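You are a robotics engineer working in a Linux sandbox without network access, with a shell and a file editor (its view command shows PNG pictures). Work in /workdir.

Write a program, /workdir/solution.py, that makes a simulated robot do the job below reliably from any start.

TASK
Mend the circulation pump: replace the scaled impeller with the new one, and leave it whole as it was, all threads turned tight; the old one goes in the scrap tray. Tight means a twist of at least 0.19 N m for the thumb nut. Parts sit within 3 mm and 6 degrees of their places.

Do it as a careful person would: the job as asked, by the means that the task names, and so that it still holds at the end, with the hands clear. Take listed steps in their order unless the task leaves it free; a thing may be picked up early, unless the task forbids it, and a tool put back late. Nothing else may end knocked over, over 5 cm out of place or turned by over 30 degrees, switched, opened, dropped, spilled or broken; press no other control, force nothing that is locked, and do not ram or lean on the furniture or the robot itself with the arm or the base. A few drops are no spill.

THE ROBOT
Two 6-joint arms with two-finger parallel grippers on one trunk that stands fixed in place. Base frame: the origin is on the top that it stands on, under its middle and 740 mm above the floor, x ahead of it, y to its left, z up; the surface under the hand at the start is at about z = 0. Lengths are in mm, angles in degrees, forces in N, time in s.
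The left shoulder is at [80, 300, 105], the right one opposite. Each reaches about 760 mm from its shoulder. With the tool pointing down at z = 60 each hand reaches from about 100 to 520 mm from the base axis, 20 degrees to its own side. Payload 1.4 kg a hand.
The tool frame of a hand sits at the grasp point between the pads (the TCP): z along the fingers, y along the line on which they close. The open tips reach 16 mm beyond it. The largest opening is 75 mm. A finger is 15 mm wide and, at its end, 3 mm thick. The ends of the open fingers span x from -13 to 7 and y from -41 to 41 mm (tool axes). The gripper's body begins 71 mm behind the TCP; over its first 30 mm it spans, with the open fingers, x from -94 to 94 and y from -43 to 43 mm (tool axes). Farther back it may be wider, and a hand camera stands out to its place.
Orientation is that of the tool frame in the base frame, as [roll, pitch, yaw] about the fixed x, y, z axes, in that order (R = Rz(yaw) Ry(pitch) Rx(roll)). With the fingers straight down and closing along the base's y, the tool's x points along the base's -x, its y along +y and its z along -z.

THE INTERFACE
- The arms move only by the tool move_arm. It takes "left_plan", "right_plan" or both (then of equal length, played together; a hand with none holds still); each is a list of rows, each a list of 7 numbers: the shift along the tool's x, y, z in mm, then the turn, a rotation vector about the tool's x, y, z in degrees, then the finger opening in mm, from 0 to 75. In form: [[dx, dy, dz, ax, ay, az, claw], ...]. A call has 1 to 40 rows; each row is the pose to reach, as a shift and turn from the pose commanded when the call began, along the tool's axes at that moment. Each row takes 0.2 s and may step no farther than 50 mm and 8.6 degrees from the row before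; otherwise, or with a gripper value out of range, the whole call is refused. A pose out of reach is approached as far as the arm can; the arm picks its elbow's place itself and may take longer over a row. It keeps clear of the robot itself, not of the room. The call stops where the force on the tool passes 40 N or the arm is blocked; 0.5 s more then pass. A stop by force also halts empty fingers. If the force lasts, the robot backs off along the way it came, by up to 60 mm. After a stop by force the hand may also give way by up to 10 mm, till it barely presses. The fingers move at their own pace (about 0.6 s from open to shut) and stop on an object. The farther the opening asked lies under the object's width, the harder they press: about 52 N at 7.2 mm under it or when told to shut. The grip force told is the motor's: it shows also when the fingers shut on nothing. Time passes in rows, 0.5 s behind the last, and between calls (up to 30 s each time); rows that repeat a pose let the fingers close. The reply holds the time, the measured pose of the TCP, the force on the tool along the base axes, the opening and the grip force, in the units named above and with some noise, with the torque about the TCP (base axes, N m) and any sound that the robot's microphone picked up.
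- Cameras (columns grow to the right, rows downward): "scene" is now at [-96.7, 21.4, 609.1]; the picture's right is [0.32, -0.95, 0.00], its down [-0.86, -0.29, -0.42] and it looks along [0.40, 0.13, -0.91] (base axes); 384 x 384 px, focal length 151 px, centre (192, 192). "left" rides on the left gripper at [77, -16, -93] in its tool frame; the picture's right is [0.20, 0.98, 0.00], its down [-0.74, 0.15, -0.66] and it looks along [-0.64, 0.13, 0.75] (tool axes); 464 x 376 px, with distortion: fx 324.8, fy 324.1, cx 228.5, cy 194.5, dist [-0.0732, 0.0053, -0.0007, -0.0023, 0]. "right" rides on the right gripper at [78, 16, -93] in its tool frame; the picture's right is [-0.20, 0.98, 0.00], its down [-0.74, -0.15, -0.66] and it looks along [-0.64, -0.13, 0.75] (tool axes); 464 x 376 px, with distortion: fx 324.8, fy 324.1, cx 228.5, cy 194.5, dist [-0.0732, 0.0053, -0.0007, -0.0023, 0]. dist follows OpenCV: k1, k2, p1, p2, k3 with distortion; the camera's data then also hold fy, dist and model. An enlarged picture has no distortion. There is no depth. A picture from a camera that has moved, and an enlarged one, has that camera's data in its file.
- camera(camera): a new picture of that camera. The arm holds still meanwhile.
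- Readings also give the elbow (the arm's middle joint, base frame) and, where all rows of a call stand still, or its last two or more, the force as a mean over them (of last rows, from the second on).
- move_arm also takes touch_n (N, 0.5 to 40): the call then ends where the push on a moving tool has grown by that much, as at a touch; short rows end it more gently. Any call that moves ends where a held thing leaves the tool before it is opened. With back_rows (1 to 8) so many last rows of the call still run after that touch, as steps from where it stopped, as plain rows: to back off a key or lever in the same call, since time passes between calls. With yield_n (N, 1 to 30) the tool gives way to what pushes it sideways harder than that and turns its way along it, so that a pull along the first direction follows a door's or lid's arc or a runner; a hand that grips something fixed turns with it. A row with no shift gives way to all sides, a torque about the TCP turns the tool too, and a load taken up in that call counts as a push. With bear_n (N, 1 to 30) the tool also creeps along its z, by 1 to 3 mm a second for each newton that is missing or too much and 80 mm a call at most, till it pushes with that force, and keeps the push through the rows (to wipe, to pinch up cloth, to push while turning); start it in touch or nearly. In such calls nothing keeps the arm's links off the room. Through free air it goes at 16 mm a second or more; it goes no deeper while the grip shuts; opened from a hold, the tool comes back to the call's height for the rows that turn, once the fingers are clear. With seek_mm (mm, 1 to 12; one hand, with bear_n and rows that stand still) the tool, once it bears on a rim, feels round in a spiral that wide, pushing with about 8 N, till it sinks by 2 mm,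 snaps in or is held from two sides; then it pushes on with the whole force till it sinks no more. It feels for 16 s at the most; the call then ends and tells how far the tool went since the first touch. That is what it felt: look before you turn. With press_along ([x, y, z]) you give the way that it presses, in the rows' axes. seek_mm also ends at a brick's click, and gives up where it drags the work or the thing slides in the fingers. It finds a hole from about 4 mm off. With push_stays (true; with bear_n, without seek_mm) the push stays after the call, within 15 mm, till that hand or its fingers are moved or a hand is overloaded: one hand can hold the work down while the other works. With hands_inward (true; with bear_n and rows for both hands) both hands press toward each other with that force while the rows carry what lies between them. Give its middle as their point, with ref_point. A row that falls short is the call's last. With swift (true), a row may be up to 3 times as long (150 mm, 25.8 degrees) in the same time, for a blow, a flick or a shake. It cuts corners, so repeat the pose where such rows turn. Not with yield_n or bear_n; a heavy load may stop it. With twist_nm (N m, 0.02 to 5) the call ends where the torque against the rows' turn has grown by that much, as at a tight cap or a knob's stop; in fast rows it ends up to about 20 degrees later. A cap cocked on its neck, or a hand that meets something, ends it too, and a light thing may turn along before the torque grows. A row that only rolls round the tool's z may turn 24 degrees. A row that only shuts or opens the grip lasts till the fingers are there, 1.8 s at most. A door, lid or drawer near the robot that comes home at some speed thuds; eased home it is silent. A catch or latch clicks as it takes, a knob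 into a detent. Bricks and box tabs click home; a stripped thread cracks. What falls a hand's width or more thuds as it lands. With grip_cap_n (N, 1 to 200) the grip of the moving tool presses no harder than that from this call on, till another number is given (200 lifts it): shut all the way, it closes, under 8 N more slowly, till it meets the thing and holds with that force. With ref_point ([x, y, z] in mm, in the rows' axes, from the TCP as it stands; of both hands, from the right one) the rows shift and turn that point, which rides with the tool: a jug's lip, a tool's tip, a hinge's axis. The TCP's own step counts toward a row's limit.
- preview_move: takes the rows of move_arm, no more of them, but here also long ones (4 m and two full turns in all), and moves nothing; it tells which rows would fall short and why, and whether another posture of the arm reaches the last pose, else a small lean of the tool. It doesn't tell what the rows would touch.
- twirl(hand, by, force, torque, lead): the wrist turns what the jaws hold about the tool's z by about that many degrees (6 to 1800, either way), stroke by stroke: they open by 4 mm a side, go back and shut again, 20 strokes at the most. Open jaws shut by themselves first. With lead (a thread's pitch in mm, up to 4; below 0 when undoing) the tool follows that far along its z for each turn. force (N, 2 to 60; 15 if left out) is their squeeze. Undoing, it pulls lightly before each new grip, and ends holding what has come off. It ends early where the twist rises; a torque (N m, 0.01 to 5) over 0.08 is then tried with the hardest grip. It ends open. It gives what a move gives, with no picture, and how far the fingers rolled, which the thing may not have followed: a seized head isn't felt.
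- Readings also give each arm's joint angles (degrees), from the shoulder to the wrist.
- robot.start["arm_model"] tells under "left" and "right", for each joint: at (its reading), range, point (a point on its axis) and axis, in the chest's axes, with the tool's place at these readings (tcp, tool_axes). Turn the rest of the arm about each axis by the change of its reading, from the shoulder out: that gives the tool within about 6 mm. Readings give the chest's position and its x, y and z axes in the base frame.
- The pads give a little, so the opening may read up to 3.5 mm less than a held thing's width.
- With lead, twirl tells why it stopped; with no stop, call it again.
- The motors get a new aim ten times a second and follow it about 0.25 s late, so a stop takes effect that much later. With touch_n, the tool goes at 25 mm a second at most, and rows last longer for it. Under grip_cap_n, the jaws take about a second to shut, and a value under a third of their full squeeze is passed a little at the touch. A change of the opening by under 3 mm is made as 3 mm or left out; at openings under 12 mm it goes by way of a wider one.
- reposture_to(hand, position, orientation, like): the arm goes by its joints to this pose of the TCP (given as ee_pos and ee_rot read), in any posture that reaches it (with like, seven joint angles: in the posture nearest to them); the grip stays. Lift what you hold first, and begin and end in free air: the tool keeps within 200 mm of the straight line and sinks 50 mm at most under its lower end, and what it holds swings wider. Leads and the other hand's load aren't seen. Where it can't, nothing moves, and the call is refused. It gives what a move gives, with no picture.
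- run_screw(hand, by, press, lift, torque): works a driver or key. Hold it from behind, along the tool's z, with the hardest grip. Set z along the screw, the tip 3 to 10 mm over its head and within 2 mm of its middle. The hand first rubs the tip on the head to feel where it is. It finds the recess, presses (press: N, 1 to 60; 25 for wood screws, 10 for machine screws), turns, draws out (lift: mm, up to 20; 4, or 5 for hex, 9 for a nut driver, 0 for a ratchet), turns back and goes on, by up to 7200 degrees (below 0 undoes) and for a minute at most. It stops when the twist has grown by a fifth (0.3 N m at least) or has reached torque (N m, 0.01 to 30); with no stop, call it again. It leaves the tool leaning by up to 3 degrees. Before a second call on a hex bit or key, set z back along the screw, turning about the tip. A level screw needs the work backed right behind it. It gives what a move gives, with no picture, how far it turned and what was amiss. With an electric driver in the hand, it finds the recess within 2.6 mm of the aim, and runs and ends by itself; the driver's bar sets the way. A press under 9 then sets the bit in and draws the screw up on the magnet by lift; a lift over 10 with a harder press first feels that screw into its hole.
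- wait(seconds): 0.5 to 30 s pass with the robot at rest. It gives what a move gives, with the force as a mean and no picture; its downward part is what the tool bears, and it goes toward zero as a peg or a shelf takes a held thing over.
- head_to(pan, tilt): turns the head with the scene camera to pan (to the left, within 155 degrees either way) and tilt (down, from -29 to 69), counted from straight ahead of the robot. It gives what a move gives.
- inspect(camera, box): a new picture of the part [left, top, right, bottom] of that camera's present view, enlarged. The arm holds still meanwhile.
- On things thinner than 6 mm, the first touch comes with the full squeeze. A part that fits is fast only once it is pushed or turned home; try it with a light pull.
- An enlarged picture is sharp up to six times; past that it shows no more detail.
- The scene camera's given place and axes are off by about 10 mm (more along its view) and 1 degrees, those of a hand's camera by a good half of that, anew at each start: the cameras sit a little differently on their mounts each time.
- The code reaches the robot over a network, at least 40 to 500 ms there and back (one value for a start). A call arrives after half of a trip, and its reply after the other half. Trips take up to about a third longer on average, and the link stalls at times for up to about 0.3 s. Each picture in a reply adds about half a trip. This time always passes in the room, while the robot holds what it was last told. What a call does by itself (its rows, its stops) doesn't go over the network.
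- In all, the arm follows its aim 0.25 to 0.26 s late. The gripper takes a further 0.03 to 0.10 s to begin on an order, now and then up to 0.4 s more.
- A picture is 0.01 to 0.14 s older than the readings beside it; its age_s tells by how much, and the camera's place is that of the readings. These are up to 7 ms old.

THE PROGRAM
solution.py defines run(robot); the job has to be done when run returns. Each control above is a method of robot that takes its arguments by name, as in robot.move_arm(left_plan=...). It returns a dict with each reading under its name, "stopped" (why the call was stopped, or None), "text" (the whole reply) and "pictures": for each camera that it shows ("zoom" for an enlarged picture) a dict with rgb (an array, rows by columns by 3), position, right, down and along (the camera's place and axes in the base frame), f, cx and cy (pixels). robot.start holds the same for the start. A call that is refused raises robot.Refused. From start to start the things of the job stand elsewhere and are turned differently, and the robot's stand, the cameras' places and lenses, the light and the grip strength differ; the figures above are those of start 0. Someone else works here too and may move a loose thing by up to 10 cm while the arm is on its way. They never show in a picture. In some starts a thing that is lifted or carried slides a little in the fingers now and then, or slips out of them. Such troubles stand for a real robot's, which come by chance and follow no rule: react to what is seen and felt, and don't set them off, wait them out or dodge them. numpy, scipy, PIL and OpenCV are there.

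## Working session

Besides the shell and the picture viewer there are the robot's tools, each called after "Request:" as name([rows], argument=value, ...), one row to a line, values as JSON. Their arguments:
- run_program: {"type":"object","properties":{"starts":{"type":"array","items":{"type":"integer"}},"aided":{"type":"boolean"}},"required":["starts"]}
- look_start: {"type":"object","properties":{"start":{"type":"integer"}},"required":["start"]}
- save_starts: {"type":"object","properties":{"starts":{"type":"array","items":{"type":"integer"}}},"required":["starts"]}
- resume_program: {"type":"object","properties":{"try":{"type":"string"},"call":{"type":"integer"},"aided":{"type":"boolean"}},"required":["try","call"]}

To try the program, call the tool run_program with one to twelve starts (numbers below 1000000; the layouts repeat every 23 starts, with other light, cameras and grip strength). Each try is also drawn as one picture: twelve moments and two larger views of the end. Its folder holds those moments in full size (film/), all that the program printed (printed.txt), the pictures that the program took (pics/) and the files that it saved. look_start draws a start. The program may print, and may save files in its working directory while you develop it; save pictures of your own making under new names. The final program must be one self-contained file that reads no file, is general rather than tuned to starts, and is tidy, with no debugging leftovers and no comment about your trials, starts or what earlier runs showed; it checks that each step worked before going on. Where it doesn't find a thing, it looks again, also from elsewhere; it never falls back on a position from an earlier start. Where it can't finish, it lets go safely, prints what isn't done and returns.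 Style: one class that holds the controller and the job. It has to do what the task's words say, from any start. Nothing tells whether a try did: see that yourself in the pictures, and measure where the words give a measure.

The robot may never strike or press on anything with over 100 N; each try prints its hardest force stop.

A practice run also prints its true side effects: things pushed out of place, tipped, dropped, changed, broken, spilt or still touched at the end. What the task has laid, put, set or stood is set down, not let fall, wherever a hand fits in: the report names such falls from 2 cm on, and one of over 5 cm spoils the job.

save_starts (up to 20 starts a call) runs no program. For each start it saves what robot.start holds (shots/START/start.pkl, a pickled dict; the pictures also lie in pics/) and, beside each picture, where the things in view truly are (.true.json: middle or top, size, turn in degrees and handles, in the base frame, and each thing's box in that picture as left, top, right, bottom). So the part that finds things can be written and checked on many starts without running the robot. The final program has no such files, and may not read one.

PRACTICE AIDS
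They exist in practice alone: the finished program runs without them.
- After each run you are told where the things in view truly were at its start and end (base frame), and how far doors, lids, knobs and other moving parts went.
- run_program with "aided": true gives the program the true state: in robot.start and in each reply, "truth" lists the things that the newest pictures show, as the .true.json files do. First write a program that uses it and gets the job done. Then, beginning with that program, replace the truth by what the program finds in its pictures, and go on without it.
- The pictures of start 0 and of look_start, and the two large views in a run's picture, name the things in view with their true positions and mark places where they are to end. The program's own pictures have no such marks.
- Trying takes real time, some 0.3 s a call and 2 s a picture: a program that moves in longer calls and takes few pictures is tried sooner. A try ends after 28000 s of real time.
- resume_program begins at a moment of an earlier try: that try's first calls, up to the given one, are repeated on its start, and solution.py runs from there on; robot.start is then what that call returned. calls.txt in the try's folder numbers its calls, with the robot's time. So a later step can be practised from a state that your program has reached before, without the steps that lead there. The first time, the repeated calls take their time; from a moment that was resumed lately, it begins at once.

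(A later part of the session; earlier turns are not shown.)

Request:
run_program(starts=[0,7,9,14,16,20], aided=true)

```text
start 0: the program ran to its end; ended at 815 s after 609 calls; force stops 0; side effects: none; picture: runs/017_start0/film.png
truly, at the start (base frame, mm): pump motor middle [293.0, 203.0, 57.0], turned -136.0 degrees; new impeller middle [437.0, 347.0, 18.0], turned -122.0 degrees; pump cover middle [290.0, 207.0, 105.0], turned -136.0 degrees; thumb nut middle [338.0, 254.0, 109.0], turned -136.0 degrees; thumb nut middle [241.0, 159.0, 109.0], turned -136.0 degrees; scrap top [222.0, -49.0, 4.0], turned -98.0 degrees; parts tray middle [545.0, 351.0, 6.0], turned -122.0 degrees; leaflet middle [520.0, -95.0, 133.0], turned -135.0 degrees; scrap tray middle [222.0, -49.0, 13.0], turned -98.0 degrees
truly, at the end (base frame, mm): pump motor middle [292.0, 204.0, 57.0], turned -134.0 degrees; pump cover middle [289.0, 207.0, 105.0], turned -134.0 degrees; thumb nut middle [336.0, 256.0, 109.0], turned -31.0 degrees; thumb nut middle [241.0, 159.0, 109.0], turned -31.0 degrees; scaled impeller middle [222.0, -49.0, 18.0], turned -179.0 degrees; scrap top [222.0, -49.0, 4.0], turned -98.0 degrees; leaflet middle [520.0, -95.0, 133.0], turned -135.0 degrees; scrap tray middle [222.0, -49.0, 13.0], turned -98.0 degrees; parts tray middle [545.0, 351.0, 6.0], turned -122.0 degrees

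start 7: the program ran to its end; ended at 1132 s after 701 calls; force stops 0; side effects: none; picture: runs/017_start7/film.png
truly, at the start (base frame, mm): pump motor middle [287.0, 265.0, 57.0], turned -73.0 degrees; new impeller middle [123.0, 503.0, 18.0], turned -84.0 degrees; pump cover middle [282.0, 264.0, 105.0], turned -74.0 degrees; thumb nut middle [263.0, 329.0, 109.0], turned -75.0 degrees; thumb nut middle [302.0, 199.0, 109.0], turned -73.0 degrees; scrap top [220.0, 69.0, 4.0], turned -90.0 degrees; leaflet middle [485.0, 300.0, 133.0], turned -90.0 degrees; scrap tray middle [220.0, 69.0, 13.0], turned -90.0 degrees; parts tray middle [206.0, 573.0, 6.0], turned -84.0 degrees
truly, at the end (base frame, mm): pump motor middle [286.0, 266.0, 57.0], turned -73.0 degrees; pump cover middle [281.0, 265.0, 105.0], turned -72.0 degrees; thumb nut middle [260.0, 329.0, 109.0], turned -89.0 degrees; thumb nut middle [301.0, 199.0, 109.0], turned -64.0 degrees; scaled impeller middle [217.0, 71.0, 18.0], turned -121.0 degrees; scrap top [220.0, 69.0, 4.0], turned -90.0 degrees; parts tray middle [206.0, 573.0, 6.0], turned -84.0 degrees; leaflet middle [485.0, 300.0, 133.0], turned -90.0 degrees; scrap tray middle [220.0, 69.0, 13.0], turned -90.0 degrees

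start 9: the program ran to its end; ended at 1047 s after 602 calls; force stops 0; side effects: none; picture: runs/017_start9/film.png
truly, at the start (base frame, mm): pump motor middle [280.0, 113.0, 57.0], turned -101.0 degrees; new impeller middle [280.0, 316.0, 18.0], turned -91.0 degrees; pump cover middle [276.0, 114.0, 105.0], turned -101.0 degrees; thumb nut middle [288.0, 181.0, 109.0], turned -101.0 degrees; thumb nut middle [263.0, 47.0, 109.0], turned -101.0 degrees; scrap top [399.0, -205.0, 4.0], turned -95.0 degrees; parts tray middle [371.0, 374.0, 6.0], turned -91.0 degrees; scrap tray middle [399.0, -205.0, 13.0], turned -95.0 degrees; leaflet middle [635.0, 50.0, 133.0], turned -90.0 degrees
truly, at the end (base frame, mm): pump motor middle [279.0, 113.0, 57.0], turned -102.0 degrees; pump cover middle [274.0, 114.0, 105.0], turned -102.0 degrees; thumb nut middle [288.0, 181.0, 109.0], turned 174.0 degrees; thumb nut middle [261.0, 48.0, 109.0], turned -139.0 degrees; scaled impeller middle [378.0, -161.0, 18.0], turned -116.0 degrees; scrap top [399.0, -205.0, 4.0], turned -95.0 degrees; scrap tray middle [399.0, -205.0, 13.0], turned -95.0 degrees; parts tray middle [371.0, 374.0, 6.0], turned -91.0 degrees; leaflet middle [635.0, 50.0, 133.0], turned -90.0 degrees

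start 14: the program ran to its end; ended at 1189 s after 725 calls; force stops 0; side effects: none; picture: runs/017_start14/film.png
truly, at the start (base frame, mm): pump motor middle [370.0, 331.0, 57.0], turned -177.0 degrees; guide ring middle [370.0, 336.0, 88.0], turned -177.0 degrees; pump cover middle [370.0, 336.0, 105.0], turned -177.0 degrees; thumb nut middle [438.0, 339.0, 109.0], turned -177.0 degrees; scrap top [316.0, 38.0, 4.0], turned -132.0 degrees; scrap tray middle [316.0, 38.0, 13.0], turned -132.0 degrees; parts tray middle [709.0, 417.0, 6.0], turned -144.0 degrees; leaflet middle [575.0, -21.0, 133.0], turned -139.0 degrees
truly, at the end (base frame, mm): pump motor middle [370.0, 331.0, 57.0], turned -177.0 degrees; pump cover middle [370.0, 337.0, 105.0], turned -177.0 degrees; thumb nut middle [438.0, 339.0, 109.0], turned 116.0 degrees; thumb nut middle [302.0, 333.0, 109.0], turned 176.0 degrees; scaled impeller middle [307.0, 41.0, 18.0], turned 130.0 degrees; scrap top [316.0, 38.0, 4.0], turned -132.0 degrees; scrap tray middle [316.0, 38.0, 13.0], turned -132.0 degrees; leaflet middle [575.0, -21.0, 133.0], turned -139.0 degrees

start 16: the program ran to its end; ended at 1016 s after 623 calls; force stops 0; side effects: none; picture: runs/017_start16/film.png
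truly, at the start (base frame, mm): pump motor middle [220.0, 407.0, 57.0], turned -79.0 degrees; new impeller middle [113.0, 622.0, 18.0], turned -89.0 degrees; pump cover middle [216.0, 406.0, 105.0], turned -79.0 degrees; thumb nut middle [228.0, 339.0, 109.0], turned -79.0 degrees; scrap top [218.0, 144.0, 4.0], turned -101.0 degrees; parts tray middle [201.0, 684.0, 6.0], turned -89.0 degrees; leaflet middle [485.0, 350.0, 133.0], turned -90.0 degrees
truly, at the end (base frame, mm): pump motor middle [220.0, 407.0, 57.0], turned -79.0 degrees; pump cover middle [215.0, 406.0, 105.0], turned -79.0 degrees; thumb nut middle [203.0, 473.0, 109.0], turned -63.0 degrees; scaled impeller middle [216.0, 144.0, 18.0], turned -160.0 degrees; scrap top [218.0, 144.0, 4.0], turned -101.0 degrees; parts tray middle [201.0, 684.0, 6.0], turned -89.0 degrees; leaflet middle [485.0, 350.0, 133.0], turned -90.0 degrees; scrap tray middle [218.0, 144.0, 13.0], turned -101.0 degrees
Stopped: a thumb nut doesn't come tight. Not done: tightening a thumb nut, tightening a thumb nut.

start 20: the program ran to its end; ended at 1035 s after 763 calls; force stops 0; side effects: none; picture: runs/017_start20/film.png
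truly, at the start (base frame, mm): pump motor middle [411.0, 114.0, 57.0], turned -179.0 degrees; new impeller middle [456.0, 347.0, 18.0], turned -137.0 degrees; pump cover middle [410.0, 119.0, 105.0], turned -179.0 degrees; thumb nut middle [342.0, 118.0, 109.0], turned -179.0 degrees; scrap top [232.0, -25.0, 4.0], turned -126.0 degrees; parts tray middle [561.0, 322.0, 6.0], turned -137.0 degrees; scrap tray middle [232.0, -25.0, 13.0], turned -126.0 degrees; leaflet middle [560.0, -59.0, 133.0], turned -134.0 degrees
truly, at the end (base frame, mm): pump motor middle [411.0, 114.0, 57.0], turned -179.0 degrees; pump cover middle [411.0, 120.0, 105.0], turned -179.0 degrees; thumb nut middle [343.0, 118.0, 109.0], turned -11.0 degrees; scaled impeller middle [227.0, -16.0, 18.0], turned 146.0 degrees; scrap top [232.0, -25.0, 4.0], turned -126.0 degrees; scrap tray middle [232.0, -25.0, 13.0], turned -126.0 degrees; leaflet middle [560.0, -59.0, 133.0], turned -134.0 degrees
```

```bash
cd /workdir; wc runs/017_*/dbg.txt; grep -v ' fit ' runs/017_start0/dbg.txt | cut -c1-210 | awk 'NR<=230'
```

```text
   750  11731  62257 runs/017_start0/dbg.txt
   816  13440  69325 runs/017_start14/dbg.txt
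   703  11385  59834 runs/017_start16/dbg.txt
   867  14021  74349 runs/017_start20/dbg.txt
   843  13395  70909 runs/017_start7/dbg.txt
   751  11938  62770 runs/017_start9/dbg.txt
  4730  75910 399444 total
== checkpoint s0 0 0.0
> survey  call 0 t 0.0
   > find_pump  call 0 t 0.0
       scan [(0.36, [314.0, 226.0], 44), (0.25, [56.0, 256.0], 68)]
      < glance 30  r234 az-16 z158.1 s0 t0 w75.0 F[-1.0, 1.0, -0.1] 
       scan [(0.29, [290.0, 200.0], 48), (0.11, [294.0, 250.0], 56), (0.09, [360.0, 222.0], 24)]
   < find_pump   r234 az-16 z158.1 s0 t0 w75.0 F[-1.0, 1.0, -0.1] 
   > calibrate  call 11 t 12.8
   < calibrate   r271 az-24 z154.7 s0 t0 w75.0 F[-1.3, 0.3, -0.7] 
    scan [(0.8, [216.0, -46.0], 82), (0.24, [166.0, -42.0], 86), (0.24, [210.0, -96.0], 84), (0.23, [266.0, -56.0], 80)]
    scan [(0.65, [536.0, 356.0], 58), (0.24, [642.0, 452.0], 136), (0.24, [450.0, 410.0], 58), (0.22, [624.0, 308.0], 60)]
    scan [(0.46, [520.0, -88.0], -134), (0.4, [8.0, 248.0], -134), (0.39, [208.0, 332.0], -152), (0.38, [444.0, -168.0], -136)]
    scan [(0.51, [430.0, 356.0], 58), (0.28, [378.0, 258.0], 58), (0.27, [360.0, 282.0], 58), (0.26, [360.0, 246.0], 58)]
   < glance   r323 az9 z161.8 s-0 t3 w75.0 F[-2.5, -0.6, -1.8] 
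    scan [(0.7, [430.0, 354.0], 58), (0.29, [416.0, 362.0], 58), (0.21, [414.0, 336.0], 58), (0.16, [444.0, 362.0], 58)]
< survey   r323 az9 z161.8 s-0 t3 w75.0 F[-2.5, -0.6, -1.8] 
== checkpoint s1 27 59.7
> unscrew thumb nut/pump call 27 t 59.7
   > straddle thumb nut/pump call 27 t 59.7
      < plan_strokes thumb nut/pump (0, -115, 115) r323 az9 z161.8 s-0 t3 w75.0 F[-2.5, -0.6, -1.8] | true [338.0, 254.0, 109.0] tilt 0 yaw -136.0 err [-7.9  5.5  0. ]
      < sight thumb nut/pump  r273 az-8 z138.0 s-35 t0 w40.0 F[2.8, -1.0, 0.7] | true [338.0, 254.0, 109.0] tilt 0 yaw -136.0 err [-8.2  4.3  0.7]
      < sight thumb nut/pump  r273 az-9 z111.1 s-35 t1 w40.0 F[2.2, -0.3, 0.7] | true [338.0, 254.0, 109.0] tilt 0 yaw -136.0 err [-8.2  4.5  0.9]
   < straddle  (0, -115, -35, 115) r273 az-9 z111.9 s-35 t1 w40.0 F[0.3, 0.2, -0.3] | true [338.0, 254.0, 109.0] tilt 0 yaw -136.0 err [-8.2  4.5  0.9]
   < stroke thumb nut/pump 0 -115 -35 115 20  r273 az-9 z110.3 s-35 t1 w40.5 F[-3.1, 0.9, -1.7] | true [338.0, 254.0, 110.0] tilt 0 yaw 90.0 err [-8.2  4.5 -0.1]
   < nut_height thumb nut/pump 0.24 r273 az-9 z110.3 s-35 t1 w40.5 F[-3.1, 0.9, -1.7] | true [338.0, 254.0, 110.0] tilt 0 yaw 90.0 err [-8.6  4.3  0.2]
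   < stroke thumb nut/stud 0 -115 -35 115 20  r274 az-9 z110.6 s-35 t1 w40.0 F[1.8, -0.4, 0.3] | true [338.0, 254.0, 110.0] tilt 0 yaw -46.0 err [-8.6  4.3  0.2]
   < nut_height thumb nut/stud 0.42 r274 az-9 z110.6 s-35 t1 w40.0 F[1.8, -0.4, 0.3] | true [338.0, 254.0, 110.0] tilt 0 yaw -46.0 err [-8.2  4.3  0.4]
   < stroke thumb nut/stud 0 -115 -35 115 20  r274 az-9 z111.6 s-35 t0 w39.5 F[1.1, 0.3, -0.6] | true [338.0, 254.0, 111.0] tilt 0 yaw 176.0 err [-8.2  4.3 -0.6]
   < nut_height thumb nut/stud 1.72 r274 az-9 z111.6 s-35 t0 w39.5 F[1.1, 0.3, -0.6] | true [338.0, 254.0, 111.0] tilt 0 yaw 176.0 err [-8.2  4.3  0.7]
   < stroke thumb nut/stud 0 -115 -35 115 20  r274 az-9 z112.2 s-35 t1 w39.5 F[2.2, -0.2, 0.2] | true [338.0, 254.0, 111.0] tilt 0 yaw 33.0 err [-8.2  4.3  0.7]
   < nut_height thumb nut/stud 2.45 r274 az-9 z112.2 s-35 t1 w39.5 F[2.2, -0.2, 0.2] | true [338.0, 254.0, 111.0] tilt 0 yaw 33.0 err [-8.1  4.3  1.5]
   < stroke thumb nut/stud 0 -115 -35 115 20  r273 az-9 z113.1 s-35 t1 w39.9 F[0.0, 0.3, -0.8] | true [338.0, 254.0, 112.0] tilt 0 yaw -99.0 err [-8.1  4.3  0.5]
   < nut_height thumb nut/stud 2.90 r273 az-9 z113.1 s-35 t1 w39.9 F[0.0, 0.3, -0.8] | true [338.0, 254.0, 112.0] tilt 0 yaw -99.0 err [-8.7  4.5  1. ]
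   < stroke thumb nut/stud 0 -115 -35 115 20  r274 az-9 z113.3 s-35 t0 w39.5 F[4.1, -0.6, 0.9] | true [338.0, 254.0, 113.0] tilt 0 yaw 121.0 err [-8.7  4.5 -0. ]
   < nut_height thumb nut/stud 3.71 r274 az-9 z113.3 s-35 t0 w39.5 F[4.1, -0.6, 0.9] | true [338.0, 254.0, 113.0] tilt 0 yaw 121.0 err [-8.3  4.3  0.6]
   < stroke thumb nut/stud 0 -115 -35 115 20  r272 az-9 z113.9 s-35 t0 w39.9 F[-3.2, 1.8, -1.5] | true [338.0, 255.0, 113.0] tilt 0 yaw -19.0 err [-8.3  3.3  0.6]
   < nut_height thumb nut/stud 3.62 r272 az-9 z113.9 s-35 t0 w39.9 F[-3.2, 1.8, -1.5] | true [338.0, 255.0, 113.0] tilt 0 yaw -19.0 err [-8.8  3.2  0.3]
   < stroke thumb nut/stud 0 -115 -35 115 20  r273 az-9 z114.7 s-35 t1 w40.5 F[-1.7, 2.1, -1.0] | true [338.0, 255.0, 114.0] tilt 0 yaw -152.0 err [-8.8  3.2 -0.7]
   < nut_height thumb nut/stud 4.51 r273 az-9 z114.7 s-35 t1 w40.5 F[-1.7, 2.1, -1.0] | true [338.0, 255.0, 114.0] tilt 0 yaw -152.0 err [-8.6  3.5  0.6]
   < stroke thumb nut/stud 0 -115 -35 115 20  r271 az-9 z114.5 s-35 t1 w39.5 F[-2.6, 1.9, -2.3] | true [338.0, 255.0, 115.0] tilt 0 yaw 62.0 err [-8.6  3.5 -0.4]
   < nut_height thumb nut/stud 5.23 r271 az-9 z114.5 s-35 t1 w39.5 F[-2.6, 1.9, -2.3] | true [338.0, 255.0, 115.0] tilt 0 yaw 62.0 err [-8.6  3.5 -0.2]
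   < stroke thumb nut/stud 0 -115 -35 115 20  r272 az-9 z115.0 s-35 t1 w39.8 F[0.7, 0.8, 0.9] | true [338.0, 255.0, 115.0] tilt 0 yaw -83.0 err [-8.6  3.5 -0.2]
   < nut_height thumb nut/stud 4.91 r272 az-9 z115.0 s-35 t1 w39.8 F[0.7, 0.8, 0.9] | true [338.0, 255.0, 115.0] tilt 0 yaw -83.0 err [-8.3  3.7 -0.1]
   < stroke thumb nut/stud 0 -115 -35 115 20  r272 az-9 z115.2 s-35 t1 w39.9 F[0.9, 0.0, 0.0] | true [338.0, 255.0, 115.0] tilt 0 yaw 138.0 err [-8.3  3.7 -0.1]
   < nut_height thumb nut/stud 5.81 r272 az-9 z115.2 s-35 t1 w39.9 F[0.9, 0.0, 0.0] | true [338.0, 255.0, 115.0] tilt 0 yaw 138.0 err [-8.5  3.8  0.5]
   < stroke thumb nut/stud 0 -115 -35 115 20  r272 az-9 z115.8 s-35 t1 w39.5 F[1.0, 0.1, 0.4] | true [338.0, 255.0, 115.0] tilt 0 yaw 3.0 err [-8.5  3.8  0.5]
   < nut_height thumb nut/stud 5.81 r272 az-9 z115.8 s-35 t1 w39.5 F[1.0, 0.1, 0.4] | true [338.0, 255.0, 115.0] tilt 0 yaw 3.0 err [-8.4  3.7  0.6]
< unscrew   r271 az-9 z143.4 s-35 t1 w39.5 F[-0.6, -0.3, -1.2] | true [338.0, 255.0, 115.0] tilt 0 yaw 3.0 err [-8.4  3.7  0.6]
> take thumb nut/stud bench call 74 t 153.5
   < sight thumb nut/stud  r272 az-9 z146.2 s-0 t1 w39.5 F[0.9, -0.3, 1.4] | true [338.0, 255.0, 115.0] tilt 0 yaw 3.0 err [-8.2  5.2  0.5]
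   < sight thumb nut/stud  r272 az-8 z116.9 s-1 t0 w39.5 F[1.0, 0.1, 0.7] | true [338.0, 255.0, 115.0] tilt 0 yaw 3.0 err [-7.9  5.2  0.7]
   < slide_to 8.0 -3.74 r273 az-9 z130.1 s-0 t1 w24.6 F[0.0, 0.7, -0.8] | true [338.0, 255.0, 128.0] tilt 0 yaw 4.0 err [-8.1  4.3  0.6]
   < watch  True r274 az-9 z147.8 s0 t1 w24.6 F[-1.4, -0.1, -1.9] | true [339.0, 255.0, 146.0] tilt 1 yaw 4.0 err [-7.6  4.3 -0.4]
< take   r274 az-9 z147.8 s0 t1 w24.6 F[-1.4, -0.1, -1.9] | true [339.0, 255.0, 146.0] tilt 1 yaw 4.0 err [-7.6  4.3 -0.4]
> set_down thumb nut/hand bench call 91 t 169.7
   < watch  True r273 az-54 z42.3 s30 t1 w24.6 F[0.1, -0.9, 0.2] | true [226.0, 76.0, 39.0] tilt 1 yaw -12.0 err [-5.2  3.2  1.1]
   < slide_to 4 0.72 r271 az-54 z11.4 s30 t1 w24.6 F[-0.8, 0.8, 1.0] | true [225.0, 77.0, 8.0] tilt 1 yaw -12.0 err [-5.4  3.9  1.2]
   < let_go bench  r269 az-54 z35.6 s30 t0 w39.6 F[0.2, -0.3, -1.1] | true [225.0, 77.0, 8.0] tilt 0 yaw -12.0 err [-5.4  3.9  1.2]
< set_down  True r269 az-54 z35.6 s30 t0 w39.6 F[0.2, -0.3, -1.1] | true [225.0, 77.0, 8.0] tilt 0 yaw -12.0 err [-5.   3.4 -0.5]
== checkpoint s2 102 181.8
> unscrew thumb nut/pump call 102 t 181.8
   > straddle thumb nut/pump call 102 t 181.8
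      < plan_strokes thumb nut/pump (0, -115, 115) r269 az-54 z35.6 s30 t0 w39.6 F[0.2, -0.3, -1.1] | true [241.0, 159.0, 109.0] tilt 0 yaw -135.0 err [-6.1  4.1  0.6]
      < sight thumb nut/pump  r223 az-38 z138.9 s-0 t0 w39.6 F[1.9, -0.8, 1.1] | true [241.0, 159.0, 109.0] tilt 0 yaw -135.0 err [-6.3  5.1  0.8]
      < sight thumb nut/pump  r221 az-38 z111.1 s-0 t1 w39.6 F[-0.1, 1.7, -1.0] | true [241.0, 159.0, 109.0] tilt 0 yaw -135.0 err [-6.9  4.8  0.5]
   < straddle  (0, -115, 0, 115) r221 az-38 z111.1 s-0 t1 w39.6 F[-0.1, 0.3, -0.5] | true [241.0, 159.0, 109.0] tilt 0 yaw -135.0 err [-6.9  4.8  0.5]
   < stroke thumb nut/pump 0 -115 0 115 20  r220 az-38 z111.5 s0 t1 w39.6 F[-1.7, 0.8, -0.9] | true [241.0, 159.0, 110.0] tilt 0 yaw 90.0 err [-6.9  4.8 -0.5]
   < nut_height thumb nut/pump 1.14 r220 az-38 z111.5 s0 t1 w39.6 F[-1.7, 0.8, -0.9] | true [241.0, 159.0, 110.0] tilt 0 yaw 90.0 err [-7.2  4.1  0.7]
   < stroke thumb nut/stud 0 -115 0 115 20  r220 az-38 z113.3 s0 t1 w39.8 F[-0.7, 0.9, 0.2] | true [241.0, 159.0, 110.0] tilt 0 yaw -52.0 err [-7.2  4.1  0.7]
   < nut_height thumb nut/stud 1.12 r220 az-38 z113.3 s0 t1 w39.8 F[-0.7, 0.9, 0.2] | true [241.0, 159.0, 110.0] tilt 0 yaw -52.0 err [-6.9  3.9  0.6]
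   < stroke thumb nut/stud 0 -115 0 115 20  r220 az-38 z112.6 s0 t1 w40.0 F[-1.6, 2.3, -1.5] | true [241.0, 159.0, 111.0] tilt 0 yaw 166.0 err [-6.9  3.9 -0.4]
   < nut_height thumb nut/stud 1.70 r220 az-38 z112.6 s0 t1 w40.0 F[-1.6, 2.3, -1.5] | true [241.0, 159.0, 111.0] tilt 0 yaw 166.0 err [-7.2  3.9  0.1]
   < stroke thumb nut/stud 0 -115 0 115 20  r220 az-38 z112.5 s0 t1 w39.6 F[-0.2, 1.9, -0.4] | true [241.0, 159.0, 111.0] tilt 0 yaw 26.0 err [-7.2  3.9  0.1]
   < nut_height thumb nut/stud 2.65 r220 az-38 z112.5 s0 t1 w39.6 F[-0.2, 1.9, -0.4] | true [241.0, 159.0, 111.0] tilt 0 yaw 26.0 err [-7.1  4.1  1.3]
   < stroke thumb nut/stud 0 -115 0 115 20  r221 az-38 z114.5 s0 t1 w39.8 F[-0.6, 0.7, -1.1] | true [241.0, 159.0, 112.0] tilt 0 yaw -111.0 err [-7.1  4.1  0.3]
   < nut_height thumb nut/stud 2.78 r221 az-38 z114.5 s0 t1 w39.8 F[-0.6, 0.7, -1.1] | true [241.0, 159.0, 112.0] tilt 0 yaw -111.0 err [-7.   4.1  0.4]
   < stroke thumb nut/stud 0 -115 0 115 20  r221 az-38 z113.8 s0 t1 w39.8 F[-0.4, 1.8, 0.2] | true [241.0, 159.0, 113.0] tilt 0 yaw 114.0 err [-7.   4.1 -0.6]
   < nut_height thumb nut/stud 3.68 r221 az-38 z113.8 s0 t1 w39.8 F[-0.4, 1.8, 0.2] | true [241.0, 159.0, 113.0] tilt 0 yaw 114.0 err [-6.9  4.3  0.1]
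   < stroke thumb nut/stud 0 -115 0 115 20  r220 az-38 z114.2 s0 t1 w39.5 F[-0.1, 0.5, -0.1] | true [241.0, 159.0, 113.0] tilt 0 yaw -26.0 err [-6.9  4.3  0.1]
   < nut_height thumb nut/stud 4.18 r220 az-38 z114.2 s0 t1 w39.5 F[-0.1, 0.5, -0.1] | true [241.0, 159.0, 113.0] tilt 0 yaw -26.0 err [-7.2  4.3  0.7]
   < stroke thumb nut/stud 0 -115 0 115 20  r220 az-38 z115.7 s0 t1 w40.0 F[-2.7, 2.8, -2.5] | true [241.0, 159.0, 114.0] tilt 0 yaw -167.0 err [-7.2  4.3 -0.3]
   < nut_height thumb nut/stud 4.29 r220 az-38 z115.7 s0 t1 w40.0 F[-2.7, 2.8, -2.5] | true [241.0, 159.0, 114.0] tilt 0 yaw -167.0 err [-7.2  3.8  0.2]
   < stroke thumb nut/stud 0 -115 0 115 20  r221 az-38 z116.4 s0 t1 w39.6 F[-2.1, 2.3, -1.8] | true [241.0, 159.0, 115.0] tilt 0 yaw 56.0 err [-7.2  3.8 -0.8]
   < nut_height thumb nut/stud 5.25 r221 az-38 z116.4 s0 t1 w39.6 F[-2.1, 2.3, -1.8] | true [241.0, 159.0, 115.0] tilt 0 yaw 56.0 err [-7.1  4.5 -0.2]
   < stroke thumb nut/stud 0 -115 0 115 20  r220 az-38 z116.4 s0 t1 w39.8 F[-3.6, 3.0, -2.1] | true [241.0, 159.0, 115.0] tilt 0 yaw -82.0 err [-7.1  4.5 -0.2]
   < nut_height thumb nut/stud 5.47 r220 az-38 z116.4 s0 t1 w39.8 F[-3.6, 3.0, -2.1] | true [241.0, 159.0, 115.0] tilt 0 yaw -82.0 err [-7.2  4.5 -0.2]
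   < stroke thumb nut/stud 0 -115 0 115 20  r220 az-38 z116.8 s0 t1 w39.6 F[-0.5, 0.7, -0.7] | true [241.0, 159.0, 115.0] tilt 0 yaw 148.0 err [-7.2  4.5 -0.2]
   < nut_height thumb nut/stud 5.79 r220 az-38 z116.8 s0 t1 w39.6 F[-0.5, 0.7, -0.7] | true [241.0, 159.0, 115.0] tilt 0 yaw 148.0 err [-7.1  4.4  0.2]
   < stroke thumb nut/stud 0 -115 0 115 20  r221 az-38 z116.9 s0 t1 w39.8 F[0.9, -0.5, -0.4] | true [241.0, 160.0, 115.0] tilt 0 yaw 6.0 err [-7.1  3.4  0.2]
   < nut_height thumb nut/stud 5.57 r221 az-38 z116.9 s0 t1 w39.8 F[0.9, -0.5, -0.4] | true [241.0, 160.0, 115.0] tilt 0 yaw 6.0 err [-7.1  3.2  0.3]
< unscrew   r220 az-38 z146.6 s0 t1 w39.8 F[-1.1, 0.6, -0.8] | true [241.0, 160.0, 115.0] tilt 0 yaw 6.0 err [-7.1  3.2  0.3]
> take thumb nut/stud bench call 148 t 273.1
   < sight thumb nut/stud  r221 az-38 z146.8 s0 t1 w39.8 F[-0.5, 1.0, -1.4] | true [241.0, 160.0, 115.0] tilt 0 yaw 6.0 err [-7.3  3.  -0. ]
   < sight thumb nut/stud  r221 az-38 z117.1 s0 t1 w39.8 F[-1.6, 0.8, -1.1] | true [241.0, 160.0, 115.0] tilt 0 yaw 6.0 err [-7.1  3.7  0.4]
   < slide_to 8.0 -1.90 r221 az-38 z128.5 s-0 t1 w24.6 F[1.1, -0.2, -0.6] | true [240.0, 159.0, 127.0] tilt 0 yaw 6.0 err [-6.2  5.  -0.2]
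   < watch  True r220 az-38 z147.2 s-0 t1 w24.6 F[-4.3, 1.3, -3.9] | true [241.0, 159.0, 145.0] tilt 0 yaw 6.0 err [-6.4  5.3 -0.3]
< take   r220 az-38 z147.2 s-0 t1 w24.6 F[-4.3, 1.3, -3.9] | true [241.0, 159.0, 145.0] tilt 0 yaw 6.0 err [-6.4  5.3 -0.3]
> set_down thumb nut/hand bench call 164 t 287.5
   < watch  True r331 az-42 z41.4 s30 t0 w24.6 F[1.4, -0.7, -0.1] | true [312.0, 75.0, 38.0] tilt 1 yaw 32.0 err [-6.1  3.5  1.1]
   < slide_to 4 0.59 r329 az-42 z11.4 s30 t0 w24.6 F[-1.3, 0.6, -0.1] | true [310.0, 76.0, 8.0] tilt 1 yaw 32.0 err [-5.1  4.3  1.2]
   < let_go bench  r327 az-42 z35.8 s30 t0 w39.6 F[-0.1, 0.4, -0.6] | true [310.0, 76.0, 8.0] tilt 0 yaw 32.0 err [-5.1  4.3  1.2]
< set_down  True r327 az-42 z35.8 s30 t0 w39.6 F[-0.1, 0.4, -0.6] | true [310.0, 76.0, 8.0] tilt 0 yaw 32.0 err [-5.2  4.3  0.9]
== checkpoint s3 176 300.0
> take cover/pump bench call 176 t 300.0
   < sight cover/pump  r240 az-21 z150.2 s-15 t6 w55.6 F[0.5, -1.7, 0.6] | true [289.0, 207.0, 105.0] tilt 0 yaw -135.0 err [-7.   4.7  1.1]
   < sight cover/pump  r239 az-22 z115.8 s-15 t6 w55.6 F[1.3, 0.9, 0.0] | true [289.0, 207.0, 105.0] tilt 0 yaw -135.0 err [-7.3  4.1  1.1]
   < slide_to 8.0 -0.59 r239 az-22 z151.6 s-15 t6 w30.8 F[-0.6, 0.4, -2.6] | true [290.0, 207.0, 140.0] tilt 0 yaw -135.0 err [-7.9  4.   0.9]
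   < watch  True r239 az-22 z156.0 s-15 t6 w30.8 F[-0.5, 0.5, -1.6] | true [290.0, 207.0, 144.0] tilt 0 yaw -135.0 err [-7.6  3.9  1. ]
< take   r239 az-22 z156.0 s-15 t6 w30.8 F[-0.5, 0.5, -1.6] | true [290.0, 207.0, 144.0] tilt 0 yaw -135.0 err [-7.6  3.9  1. ]
> set_down cover/hand bench call 195 t 318.8
   < watch  True r242 az22 z65.5 s-60 t7 w30.8 F[1.3, 0.8, 0.1] | true [294.0, 386.0, 53.0] tilt 1 yaw -137.0 err [-8.9  4.1  1. ]
   < slide_to 4 0.92 r241 az22 z36.8 s-61 t7 w30.8 F[1.1, -1.8, -1.6] | true [293.0, 386.0, 24.0] tilt 1 yaw -138.0 err [-9.6  4.2  1.2]
   < let_go bench  r241 az22 z70.3 s-61 t7 w55.9 F[0.6, -0.3, -2.0] | true [293.0, 386.0, 23.0] tilt 0 yaw -138.0 err [-9.4  4.3  2.2]
< set_down  True r241 az22 z70.3 s-61 t7 w55.9 F[0.6, -0.3, -2.0] | true [293.0, 386.0, 23.0] tilt 0 yaw -138.0 err [-9.8  4.5  1.7]
== checkpoint s4 205 330.7
> take guide ring/pump bench call 205 t 330.7
   < sight guide ring/pump  r240 az-22 z121.5 s-0 t1 w74.8 F[0.3, 0.5, 1.0] | true [289.0, 207.0, 88.0] tilt 0 yaw -135.0 err [-7.7  4.  -0.4]
   < sight guide ring/pump  r238 az-22 z90.6 s0 t0 w74.8 F[-0.8, 0.5, 0.5] | true [289.0, 207.0, 88.0] tilt 0 yaw -135.0 err [-7.6  4.8 -0.5]
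   < slide_to 8.0 -0.04 r237 az-22 z98.0 s0 t0 w57.0 F[-1.3, 1.1, -0.9] | true [289.0, 207.0, 95.0] tilt 0 yaw -135.0 err [-8.2  5.5 -0. ]
   < watch  True r238 az-22 z133.7 s0 t0 w57.0 F[1.0, -0.9, 0.2] | true [290.0, 207.0, 131.0] tilt 0 yaw -135.0 err [-7.6  4.1 -0.9]
< take   r238 az-22 z133.7 s0 t0 w57.0 F[1.0, -0.9, 0.2] | true [290.0, 207.0, 131.0] tilt 0 yaw -135.0 err [-7.6  4.1 -0.9]
> set_down guide ring/hand bench call 217 t 343.0
   < watch  True r361 az-30 z42.9 s0 t1 w57.0 F[1.2, 0.1, 1.3] | true [380.0, 115.0, 38.0] tilt 1 yaw -143.0 err [-6.4  3.9  1.1]
   < slide_to 4 0.31 r360 az-30 z13.2 s0 t0 w57.0 F[0.8, -1.1, 0.3] | true [379.0, 115.0, 9.0] tilt 0 yaw -144.0 err [-6.1  5.2  0.4]
   < let_go bench  r358 az-30 z34.2 s0 t1 w75.0 F[-1.2, 0.9, -0.3] | true [379.0, 115.0, 9.0] tilt 0 yaw -144.0 err [-6.1  5.2  0.4]
< set_down  True r358 az-30 z34.2 s0 t1 w75.0 F[-1.2, 0.9, -0.3] | true [379.0, 115.0, 9.0] tilt 0 yaw -144.0 err [-6.8  5.5  1.2]
== checkpoint s5 228 354.3
> take old impeller/pump scrap call 228 t 354.3
   < sight old impeller/pump  r238 az-22 z117.1 s-0 t1 w36.0 F[0.7, -0.3, 0.4] | true [289.0, 207.0, 82.0] tilt 0 yaw -135.0 err [-7.7  4.7  0.4]
   < sight old impeller/pump  r238 az-22 z90.6 s0 t0 w36.0 F[1.4, -0.5, 0.8] | true [289.0, 207.0, 82.0] tilt 0 yaw -135.0 err [-7.4  4.7  0.1]
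   < slide_to 32 -7.70 r239 az-22 z121.9 s-1 t0 w14.8 F[-1.8, 0.1, -1.6] | true [290.0, 207.0, 114.0] tilt 0 yaw -135.0 err [-7.3  4.9  0.3]
   < watch  True r240 az-22 z143.7 s-0 t0 w14.8 F[-2.3, 0.3, -0.9] | true [291.0, 207.0, 136.0] tilt 0 yaw -135.0 err [-8.   4.7  0.8]
< take   r240 az-22 z143.7 s-0 t0 w14.8 F[-2.3, 0.3, -0.9] | true [291.0, 207.0, 136.0] tilt 0 yaw -135.0 err [-8.   4.7  0.8]
> set_down old impeller/hand scrap call 251 t 376.2
   < watch  True r378 az-66 z56.0 s-0 t1 w14.8 F[-1.9, 4.9, -0.9] | true [221.0, -48.0, 44.0] tilt 1 yaw -179.0 err [-4.9  3.3  4.2]
   < slide_to 4 4.08 r378 az-66 z31.2 s-0 t1 w14.8 F[-2.0, 2.4, 0.7] | true [222.0, -48.0, 19.0] tilt 1 yaw -179.0 err [-6.5  2.2  4.4]
   < let_go scrap  r379 az-66 z53.6 s-0 t1 w35.8 F[0.0, 1.2, -1.0] | true [222.0, -49.0, 18.0] tilt 0 yaw -179.0 err [-6.5  3.2  5.4]
< set_down  True r379 az-66 z53.6 s-0 t1 w35.8 F[0.0, 1.2, -1.0] | true [222.0, -49.0, 18.0] tilt 0 yaw -179.0 err [-5.9  3.5  4.7]
== checkpoint s6 262 388.6
> take new impeller/bench pump call 262 t 388.6
   < sight new impeller/bench True r374 az8 z59.9 s-0 t0 w35.8 F[3.3, 0.4, 0.9] | true [437.0, 347.0, 18.0] tilt 0 yaw -122.0 err [-8.6  5.4  2.1]
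   < sight new impeller/bench True r372 az8 z26.6 s0 t0 w35.8 F[1.5, -0.4, 1.1] | true [437.0, 347.0, 18.0] tilt 0 yaw -122.0 err [-8.8  4.9  2.6]
   < watch  True r371 az8 z55.0 s0 t1 w14.8 F[-0.8, -0.1, -1.6] | true [436.0, 347.0, 44.0] tilt 0 yaw -122.0 err [-9.   4.6  3.2]
< take   r371 az8 z55.0 s0 t1 w14.8 F[-0.8, -0.1, -1.6] | true [436.0, 347.0, 44.0] tilt 0 yaw -122.0 err [-9.   4.6  3.2]
> insert new impeller/hand call 275 t 403.4
   < watch   r241 az-22 z144.5 s1 t1 w14.8 F[0.4, -1.4, 0.4] | true [292.0, 206.0, 136.0] tilt 0 yaw -151.0 err [-9.1  4.4  2. ]
   < watch   r239 az-22 z119.6 s0 t1 w14.8 F[1.5, 0.3, 0.2] | true [290.0, 206.0, 111.0] tilt 1 yaw -152.0 err [-8.6  4.7  1.4]
   < watch   r240 az-22 z114.9 s-0 t1 w14.8 F[-0.8, 0.9, -0.6] | true [291.0, 206.0, 106.0] tilt 1 yaw -153.0 err [-8.9  4.6  1.7]
   < watch   r239 az-22 z114.1 s-0 t1 w14.8 F[0.0, -0.2, -0.6] | true [290.0, 206.0, 105.0] tilt 1 yaw -153.0 err [-8.8  4.9  1.9]
   < watch   r239 az-22 z114.7 s-0 t1 w14.8 F[1.2, -0.5, -0.1] | true [289.0, 206.0, 106.0] tilt 1 yaw -153.0 err [-6.2  5.4 -1.4]
   < slide_to 4 0.89 r237 az-22 z110.7 s0 t4 w14.8 F[1.5, 0.2, 3.3] | true [288.0, 208.0, 102.0] tilt 4 yaw -152.0 err [-6.2  3.7 -1.4]
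   < slide_to 32 -4.72 r239 az-22 z88.9 s0 t5 w15.0 F[0.5, 0.7, 2.2] | true [290.0, 207.0, 82.0] tilt 0 yaw -152.0 err [-6.2  4.3 -3.1]
   < let_go stud  r236 az-22 z112.0 s0 t5 w36.0 F[0.5, -1.3, -1.4] | true [290.0, 207.0, 82.0] tilt 0 yaw -152.0 err [-7.9  4.6 -3.1]
< insert   r236 az-22 z112.0 s0 t5 w36.0 F[0.5, -1.3, -1.4] | true [290.0, 207.0, 82.0] tilt 0 yaw -152.0 err [-8.1  3.7 -0.3]
== checkpoint s7 318 444.0
> take guide ring/bench pump call 318 t 444.0
   < sight guide ring/bench True r362 az-30 z44.8 s0 t1 w75.0 F[1.4, -0.4, 1.2] | true [379.0, 115.0, 9.0] tilt 0 yaw -144.0 err [-7.1  3.8  1. ]
   < sight guide ring/bench True r360 az-30 z13.3 s0 t1 w75.0 F[-1.1, 1.1, -0.1] | true [379.0, 115.0, 9.0] tilt 0 yaw -144.0 err [-7.1  3.6  0.8]
   < watch  True r358 az-30 z38.1 s0 t0 w57.0 F[-0.3, 0.4, -1.7] | true [378.0, 115.0, 33.0] tilt 1 yaw -144.0 err [-7.8  3.8  2.2]
< take   r358 az-30 z38.1 s0 t0 w57.0 F[-0.3, 0.4, -1.7] | true [378.0, 115.0, 33.0] tilt 1 yaw -144.0 err [-7.8  3.8  2.2]
> insert guide ring/hand call 328 t 454.1
   < watch   r239 az-23 z132.7 s1 t1 w57.0 F[2.2, -1.6, 0.1] | true [289.0, 203.0, 130.0] tilt 1 yaw -136.0 err [-6.5  5.1 -0.4]
   < watch   r237 az-22 z112.7 s0 t1 w57.0 F[-0.3, 0.0, -0.3] | true [288.0, 207.0, 110.0] tilt 1 yaw -135.0 err [-6.2  4.6 -0.6]
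   < watch   r237 az-22 z97.7 s0 t1 w57.0 F[1.5, -1.1, 0.0] | true [288.0, 208.0, 95.0] tilt 1 yaw -136.0 err [-6.2  4.4 -0.4]
   < watch   r239 az-22 z97.6 s0 t1 w57.0 F[-2.0, -0.2, -0.2] | true [290.0, 207.0, 95.0] tilt 1 yaw -135.0 err [-6.6  4.1 -0.5]
   < watch   r236 az-22 z98.6 s1 t1 w57.0 F[1.5, 0.0, 0.4] | true [288.0, 208.0, 96.0] tilt 1 yaw -135.0 err [-7.3  3.9 -0.5]
   < watch   r237 az-22 z97.6 s0 t1 w57.0 F[0.9, -1.7, 0.6] | true [289.0, 207.0, 95.0] tilt 1 yaw -135.0 err [-6.7  4.6 -0.5]
   < slide_to 4 -0.64 r238 az-22 z90.4 s-0 t1 w57.0 F[0.9, 0.8, 0.8] | true [289.0, 207.0, 88.0] tilt 1 yaw -136.0 err [-6.3  4.6 -0.7]
   < slide_to 8.0 -4.59 r237 az-22 z95.1 s-0 t1 w57.0 F[0.6, 0.0, -0.1] | true [289.0, 207.0, 93.0] tilt 1 yaw -136.0 err [-6.7  4.4 -1. ]
   < let_go stud  r238 az-22 z119.8 s-0 t1 w75.0 F[-1.6, -0.2, -0.6] | true [290.0, 207.0, 88.0] tilt 0 yaw -135.0 err [-8.   4.5  4. ]
< insert   r238 az-22 z119.8 s-0 t1 w75.0 F[-1.6, -0.2, -0.6] | true [290.0, 207.0, 88.0] tilt 0 yaw -135.0 err [-8.8  4.1  0.1]
== checkpoint s8 365 487.9
> take cover/bench pump call 365 t 487.9
   < sight cover/bench True r242 az22 z73.1 s-75 t1 w56.0 F[0.5, -0.6, 1.5] | true [293.0, 386.0, 23.0] tilt 0 yaw -138.0 err [-10.3   5.7   1.8]
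   < sight cover/bench True r240 az22 z34.1 s-75 t1 w56.0 F[2.8, 0.4, 0.5] | true [293.0, 386.0, 23.0] tilt 0 yaw -138.0 err [-10.1   4.5   1.6]
   < watch  True r239 az22 z61.6 s-75 t1 w30.9 F[-1.0, 0.5, -1.5] | true [292.0, 386.0, 50.0] tilt 1 yaw -138.0 err [-10.3   3.9   1.3]
< take   r239 az22 z61.6 s-75 t1 w30.9 F[-1.0, 0.5, -1.5] | true [292.0, 386.0, 50.0] tilt 1 yaw -138.0 err [-10.3   3.9   1.3]
> insert cover/hand call 380 t 503.5
   < watch   r237 az-22 z157.1 s-29 t1 w30.9 F[-1.0, 1.3, -2.0] | true [288.0, 207.0, 146.0] tilt 1 yaw -135.0 err [-8.2  4.6  0.9]
   < watch   r241 az-22 z157.7 s-29 t0 w30.9 F[0.4, -0.2, 0.1] | true [292.0, 205.0, 147.0] tilt 0 yaw -135.0 err [-8.1  5.7  0.5]
   < watch   r240 az-21 z150.5 s-30 t0 w30.9 F[1.3, -0.9, 0.1] | true [291.0, 207.0, 139.0] tilt 0 yaw -136.0 err [-8.   5.6  1.3]
   < watch   r238 az-21 z151.2 s-29 t1 w30.9 F[-1.1, 0.2, -1.4] | true [290.0, 208.0, 141.0] tilt 1 yaw -136.0 err [-8.2  4.9  0. ]
   < watch   r240 az-22 z151.0 s-29 t0 w30.9 F[-0.7, 0.7, -1.0] | true [291.0, 207.0, 140.0] tilt 0 yaw -135.0 err [-8.3  4.1  0.8]
   < watch   r239 az-22 z150.7 s-29 t0 w30.9 F[-0.3, -1.3, -0.5] | true [290.0, 207.0, 140.0] tilt 0 yaw -136.0 err [-7.9  5.   0.5]
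   < slide_to 4 -0.48 r239 az-22 z143.1 s-29 t0 w30.9 F[1.4, -0.4, -0.2] | true [290.0, 207.0, 132.0] tilt 0 yaw -135.0 err [-7.8  4.5  0.9]
   < slide_to 8.0 0.24 r238 az-21 z116.4 s-29 t0 w30.9 F[-0.6, 0.0, -0.4] | true [289.0, 208.0, 106.0] tilt 0 yaw -135.0 err [-7.8  4.7  0.3]
   < let_go stud  r236 az-22 z151.9 s-29 t0 w55.9 F[-1.6, 0.9, -1.1] | true [289.0, 208.0, 105.0] tilt 0 yaw -135.0 err [-6.8  3.6  1.2]
< insert   r236 az-22 z151.9 s-29 t0 w55.9 F[-1.6, 0.9, -1.1] | true [289.0, 208.0, 105.0] tilt 0 yaw -135.0 err [-8.3  4.1  0.8]
== checkpoint s9 421 543.2
> take thumb nut/bench pump call 421 t 543.2
   < sight thumb nut/bench True r273 az-54 z41.2 s15 t1 w39.9 F[-0.7, -1.3, 1.4] | true [225.0, 77.0, 8.0] tilt 0 yaw -12.0 err [-5.2  3.2 -0.4]
   < sight thumb nut/bench True r271 az-54 z9.4 s15 t0 w39.9 F[0.1, -0.4, 1.1] | true [225.0, 77.0, 8.0] tilt 0 yaw -12.0 err [-5.9  3.1  0.9]
   < watch  True r271 az-54 z35.5 s15 t1 w25.1 F[-0.2, -0.9, -1.6] | true [226.0, 77.0, 34.0] tilt 0 yaw -12.0 err [-6.3  3.6  0.7]
< take   r271 az-54 z35.5 s15 t1 w25.1 F[-0.2, -0.9, -1.6] | true [226.0, 77.0, 34.0] tilt 0 yaw -12.0 err [-6.3  3.6  0.7]
> insert thumb nut/hand call 435 t 557.9
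   < watch   r272 az-9 z146.7 s-30 t1 w25.1 F[2.6, -0.8, 1.0] | true [336.0, 252.0, 146.0] tilt 0 yaw -12.0 err [-6.6  5.7 -0.1]
   < watch   r271 az-8 z132.2 s-30 t0 w25.1 F[2.1, -0.4, -1.0] | true [336.0, 257.0, 132.0] tilt 0 yaw -11.0 err [-6.9  5.  -0.5]
   < watch   r271 az-8 z126.1 s-30 t0 w25.1 F[-0.1, 0.4, -0.5] | true [336.0, 257.0, 126.0] tilt 0 yaw -11.0 err [-7.5  3.4 -0.6]
   < watch   r272 az-9 z127.1 s-31 t1 w25.1 F[-1.0, 1.1, -0.6] | true [337.0, 255.0, 127.0] tilt 0 yaw -12.0 err [-7.2  4.  -0.6]
   < watch   r272 az-8 z126.3 s-30 t0 w25.1 F[-1.0, 0.4, -0.5] | true [337.0, 255.0, 126.0] tilt 0 yaw -12.0 err [-7.3  4.9 -0.4]
   < slide_to 4 -0.66 r272 az-8 z118.8 s-30 t1 w25.1 F[1.0, 0.6, 0.5] | true [337.0, 255.0, 119.0] tilt 0 yaw -11.0 err [-6.8  4.8 -0.9]
   < slide_to 8.0 -1.68 r272 az-8 z115.2 s-30 t1 w25.1 F[1.7, -1.4, 2.4] | true [338.0, 255.0, 115.0] tilt 0 yaw -11.0 err [-7.6  4.9 -0.5]
   < let_go stud  r272 az-9 z143.0 s-30 t1 w40.0 F[-1.0, -0.2, -0.2] | true [338.0, 255.0, 115.0] tilt 0 yaw -11.0 err [-8.7  5.2 -0.5]
< insert   r272 az-9 z143.0 s-30 t1 w40.0 F[-1.0, -0.2, -0.2] | true [338.0, 255.0, 115.0] tilt 0 yaw -11.0 err [-8.3  4.9  0.1]
> screw thumb nut/stud call 466 t 586.6
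   > straddle thumb nut/stud call 466 t 586.6
      < plan_strokes thumb nut/stud (0, -115, 115) r272 az-9 z143.0 s-30 t1 w40.0 F[-1.0, -0.2, -0.2] | true [338.0, 255.0, 115.0] tilt 0 yaw -11.0 err [-8.3  4.9  0.1]
      < sight thumb nut/stud  r271 az-8 z145.6 s-35 t1 w40.0 F[-3.2, 1.4, -2.5] | true [338.0, 255.0, 115.0] tilt 0 yaw -11.0 err [-9.7  5.2 -0.5]
      < sight thumb nut/stud  r271 az-8 z115.2 s-34 t1 w40.0 F[0.2, -0.8, -0.6] | true [338.0, 255.0, 115.0] tilt 0 yaw -11.0 err [-9.6  5.2 -0.2]
   < straddle  (0, -115, -35, 115) r271 az-8 z117.2 s-33 t0 w40.0 F[2.1, -0.6, 0.9] | true [338.0, 255.0, 115.0] tilt 0 yaw -11.0 err [-9.6  5.2 -0.2]
   < nut_height thumb nut/stud 6.00 r271 az-8 z117.8 s-34 t0 w40.0 F[1.9, 0.0, 0.9] | true [338.0, 255.0, 115.0] tilt 0 yaw -12.0 err [-10.4   5.7   0.4]
   < stroke thumb nut/stud 0 115 -35 -115 19.664285714285715  r270 az-9 z118.8 s-35 t1 w39.9 F[-1.2, -0.8, -0.4] | true [338.0, 255.0, 114.0] tilt 0 yaw 123.0 err [-10.4   5.7   1.4]
   < nut_height thumb nut/stud 6.00 r270 az-9 z118.8 s-35 t1 w39.9 F[-1.2, -0.8, -0.4] | true [338.0, 255.0, 114.0] tilt 0 yaw 123.0 err [-10.    7.2   0.9]
   < stroke thumb nut/stud 0 115 -35 -115 19.664285714285715  r271 az-8 z117.7 s-35 t1 w39.8 F[-1.0, -0.7, 0.1] | true [337.0, 255.0, 114.0] tilt 0 yaw -102.0 err [-9.   7.2  0.9]
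   < nut_height thumb nut/stud 5.70 r271 az-8 z117.7 s-35 t1 w39.8 F[-1.0, -0.7, 0.1] | true [337.0, 255.0, 114.0] tilt 0 yaw -102.0 err [-9.6  7.2  1. ]
   < stroke thumb nut/stud 0 115 -35 -115 19.664285714285715  r270 az-8 z117.8 s-35 t1 w39.6 F[-3.5, 1.4, -1.0] | true [337.0, 255.0, 113.0] tilt 0 yaw 38.0 err [-9.6  7.2  2. ]
   < nut_height thumb nut/stud 5.91 r270 az-8 z117.8 s-35 t1 w39.6 F[-3.5, 1.4, -1.0] | true [337.0, 255.0, 113.0] tilt 0 yaw 38.0 err [-9.5  7.8  2.1]
   < stroke thumb nut/stud 0 115 -35 -115 19.664285714285715  r270 az-8 z117.8 s-35 t0 w40.0 F[-2.1, 0.3, -1.5] | true [337.0, 256.0, 113.0] tilt 0 yaw 179.0 err [-9.5  6.8  2.1]
   < nut_height thumb nut/stud 4.15 r270 az-8 z117.8 s-35 t0 w40.0 F[-2.1, 0.3, -1.5] | true [337.0, 256.0, 113.0] tilt 0 yaw 179.0 err [-9.8  6.6  0.4]
   < stroke thumb nut/stud 0 115 -35 -115 19.664285714285715  r269 az-8 z116.3 s-35 t1 w39.6 F[-1.4, -0.2, -1.1] | true [337.0, 256.0, 112.0] tilt 0 yaw -45.0 err [-9.8  6.6  1.4]
   < nut_height thumb nut/stud 3.77 r269 az-8 z116.3 s-35 t1 w39.6 F[-1.4, -0.2, -1.1] | true [337.0, 256.0, 112.0] tilt 0 yaw -45.0 err [-10.    6.9   1. ]
   < stroke thumb nut/stud 0 115 -35 -115 19.664285714285715  r270 az-8 z115.8 s-35 t1 w39.8 F[0.8, -0.1, 1.2] | true [337.0, 256.0, 111.0] tilt 0 yaw 95.0 err [-10.    6.9   2. ]
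   < nut_height thumb nut/stud 3.02 r270 az-8 z115.8 s-35 t1 w39.8 F[0.8, -0.1, 1.2] | true [337.0, 256.0, 111.0] tilt 0 yaw 95.0 err [-10.3   7.    1.4]
   < stroke thumb nut/stud 0 115 -35 -115 19.664285714285715  r270 az-8 z115.3 s-35 t0 w39.9 F[1.0, 0.1, 1.4] | true [337.0, 256.0, 111.0] tilt 0 yaw -129.0 err [-10.3   7.    1.4]
   < nut_height thumb nut/stud 2.56 r270 az-8 z115.3 s-35 t0 w39.9 F[1.0, 0.1, 1.4] | true [337.0, 256.0, 111.0] tilt 0 yaw -129.0 err [-10.    7.2   0.8]
   < stroke thumb nut/stud 0 115 -35 -115 19.664285714285715  r269 az-8 z113.9 s-34 t1 w39.6 F[-2.2, 0.0, -0.7] | true [337.0, 256.0, 110.0] tilt 0 yaw 12.0 err [-10.    7.2   1.8]
   < nut_height thumb nut/stud 2.05 r269 az-8 z113.9 s-34 t1 w39.6 F[-2.2, 0.0, -0.7] | true [337.0, 256.0, 110.0] tilt 0 yaw 12.0 err [-8.7  5.9  1.2]
   < stroke thumb nut/stud 0 115 -35 -115 19.664285714285715  r271 az-8 z114.2 s-35 t1 w39.8 F[-1.0, 0.4, -1.0] | true [337.0, 257.0, 109.0] tilt 0 yaw 158.0 err [-8.7  4.9  2.2]
   < nut_height thumb nut/stud 0.12 r271 az-8 z114.2 s-35 t1 w39.8 F[-1.0, 0.4, -1.0] | true [337.0, 257.0, 109.0] tilt 0 yaw 158.0 err [-9.   4.7  0.8]
   < stroke thumb nut/stud 0 115 -35 -115 19.664285714285715  r271 az-9 z112.9 s-35 t1 w40.0 F[1.3, -0.4, 0.7] | true [336.0, 257.0, 109.0] tilt 0 yaw -31.0 err [-8.   4.7  0.8]
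```

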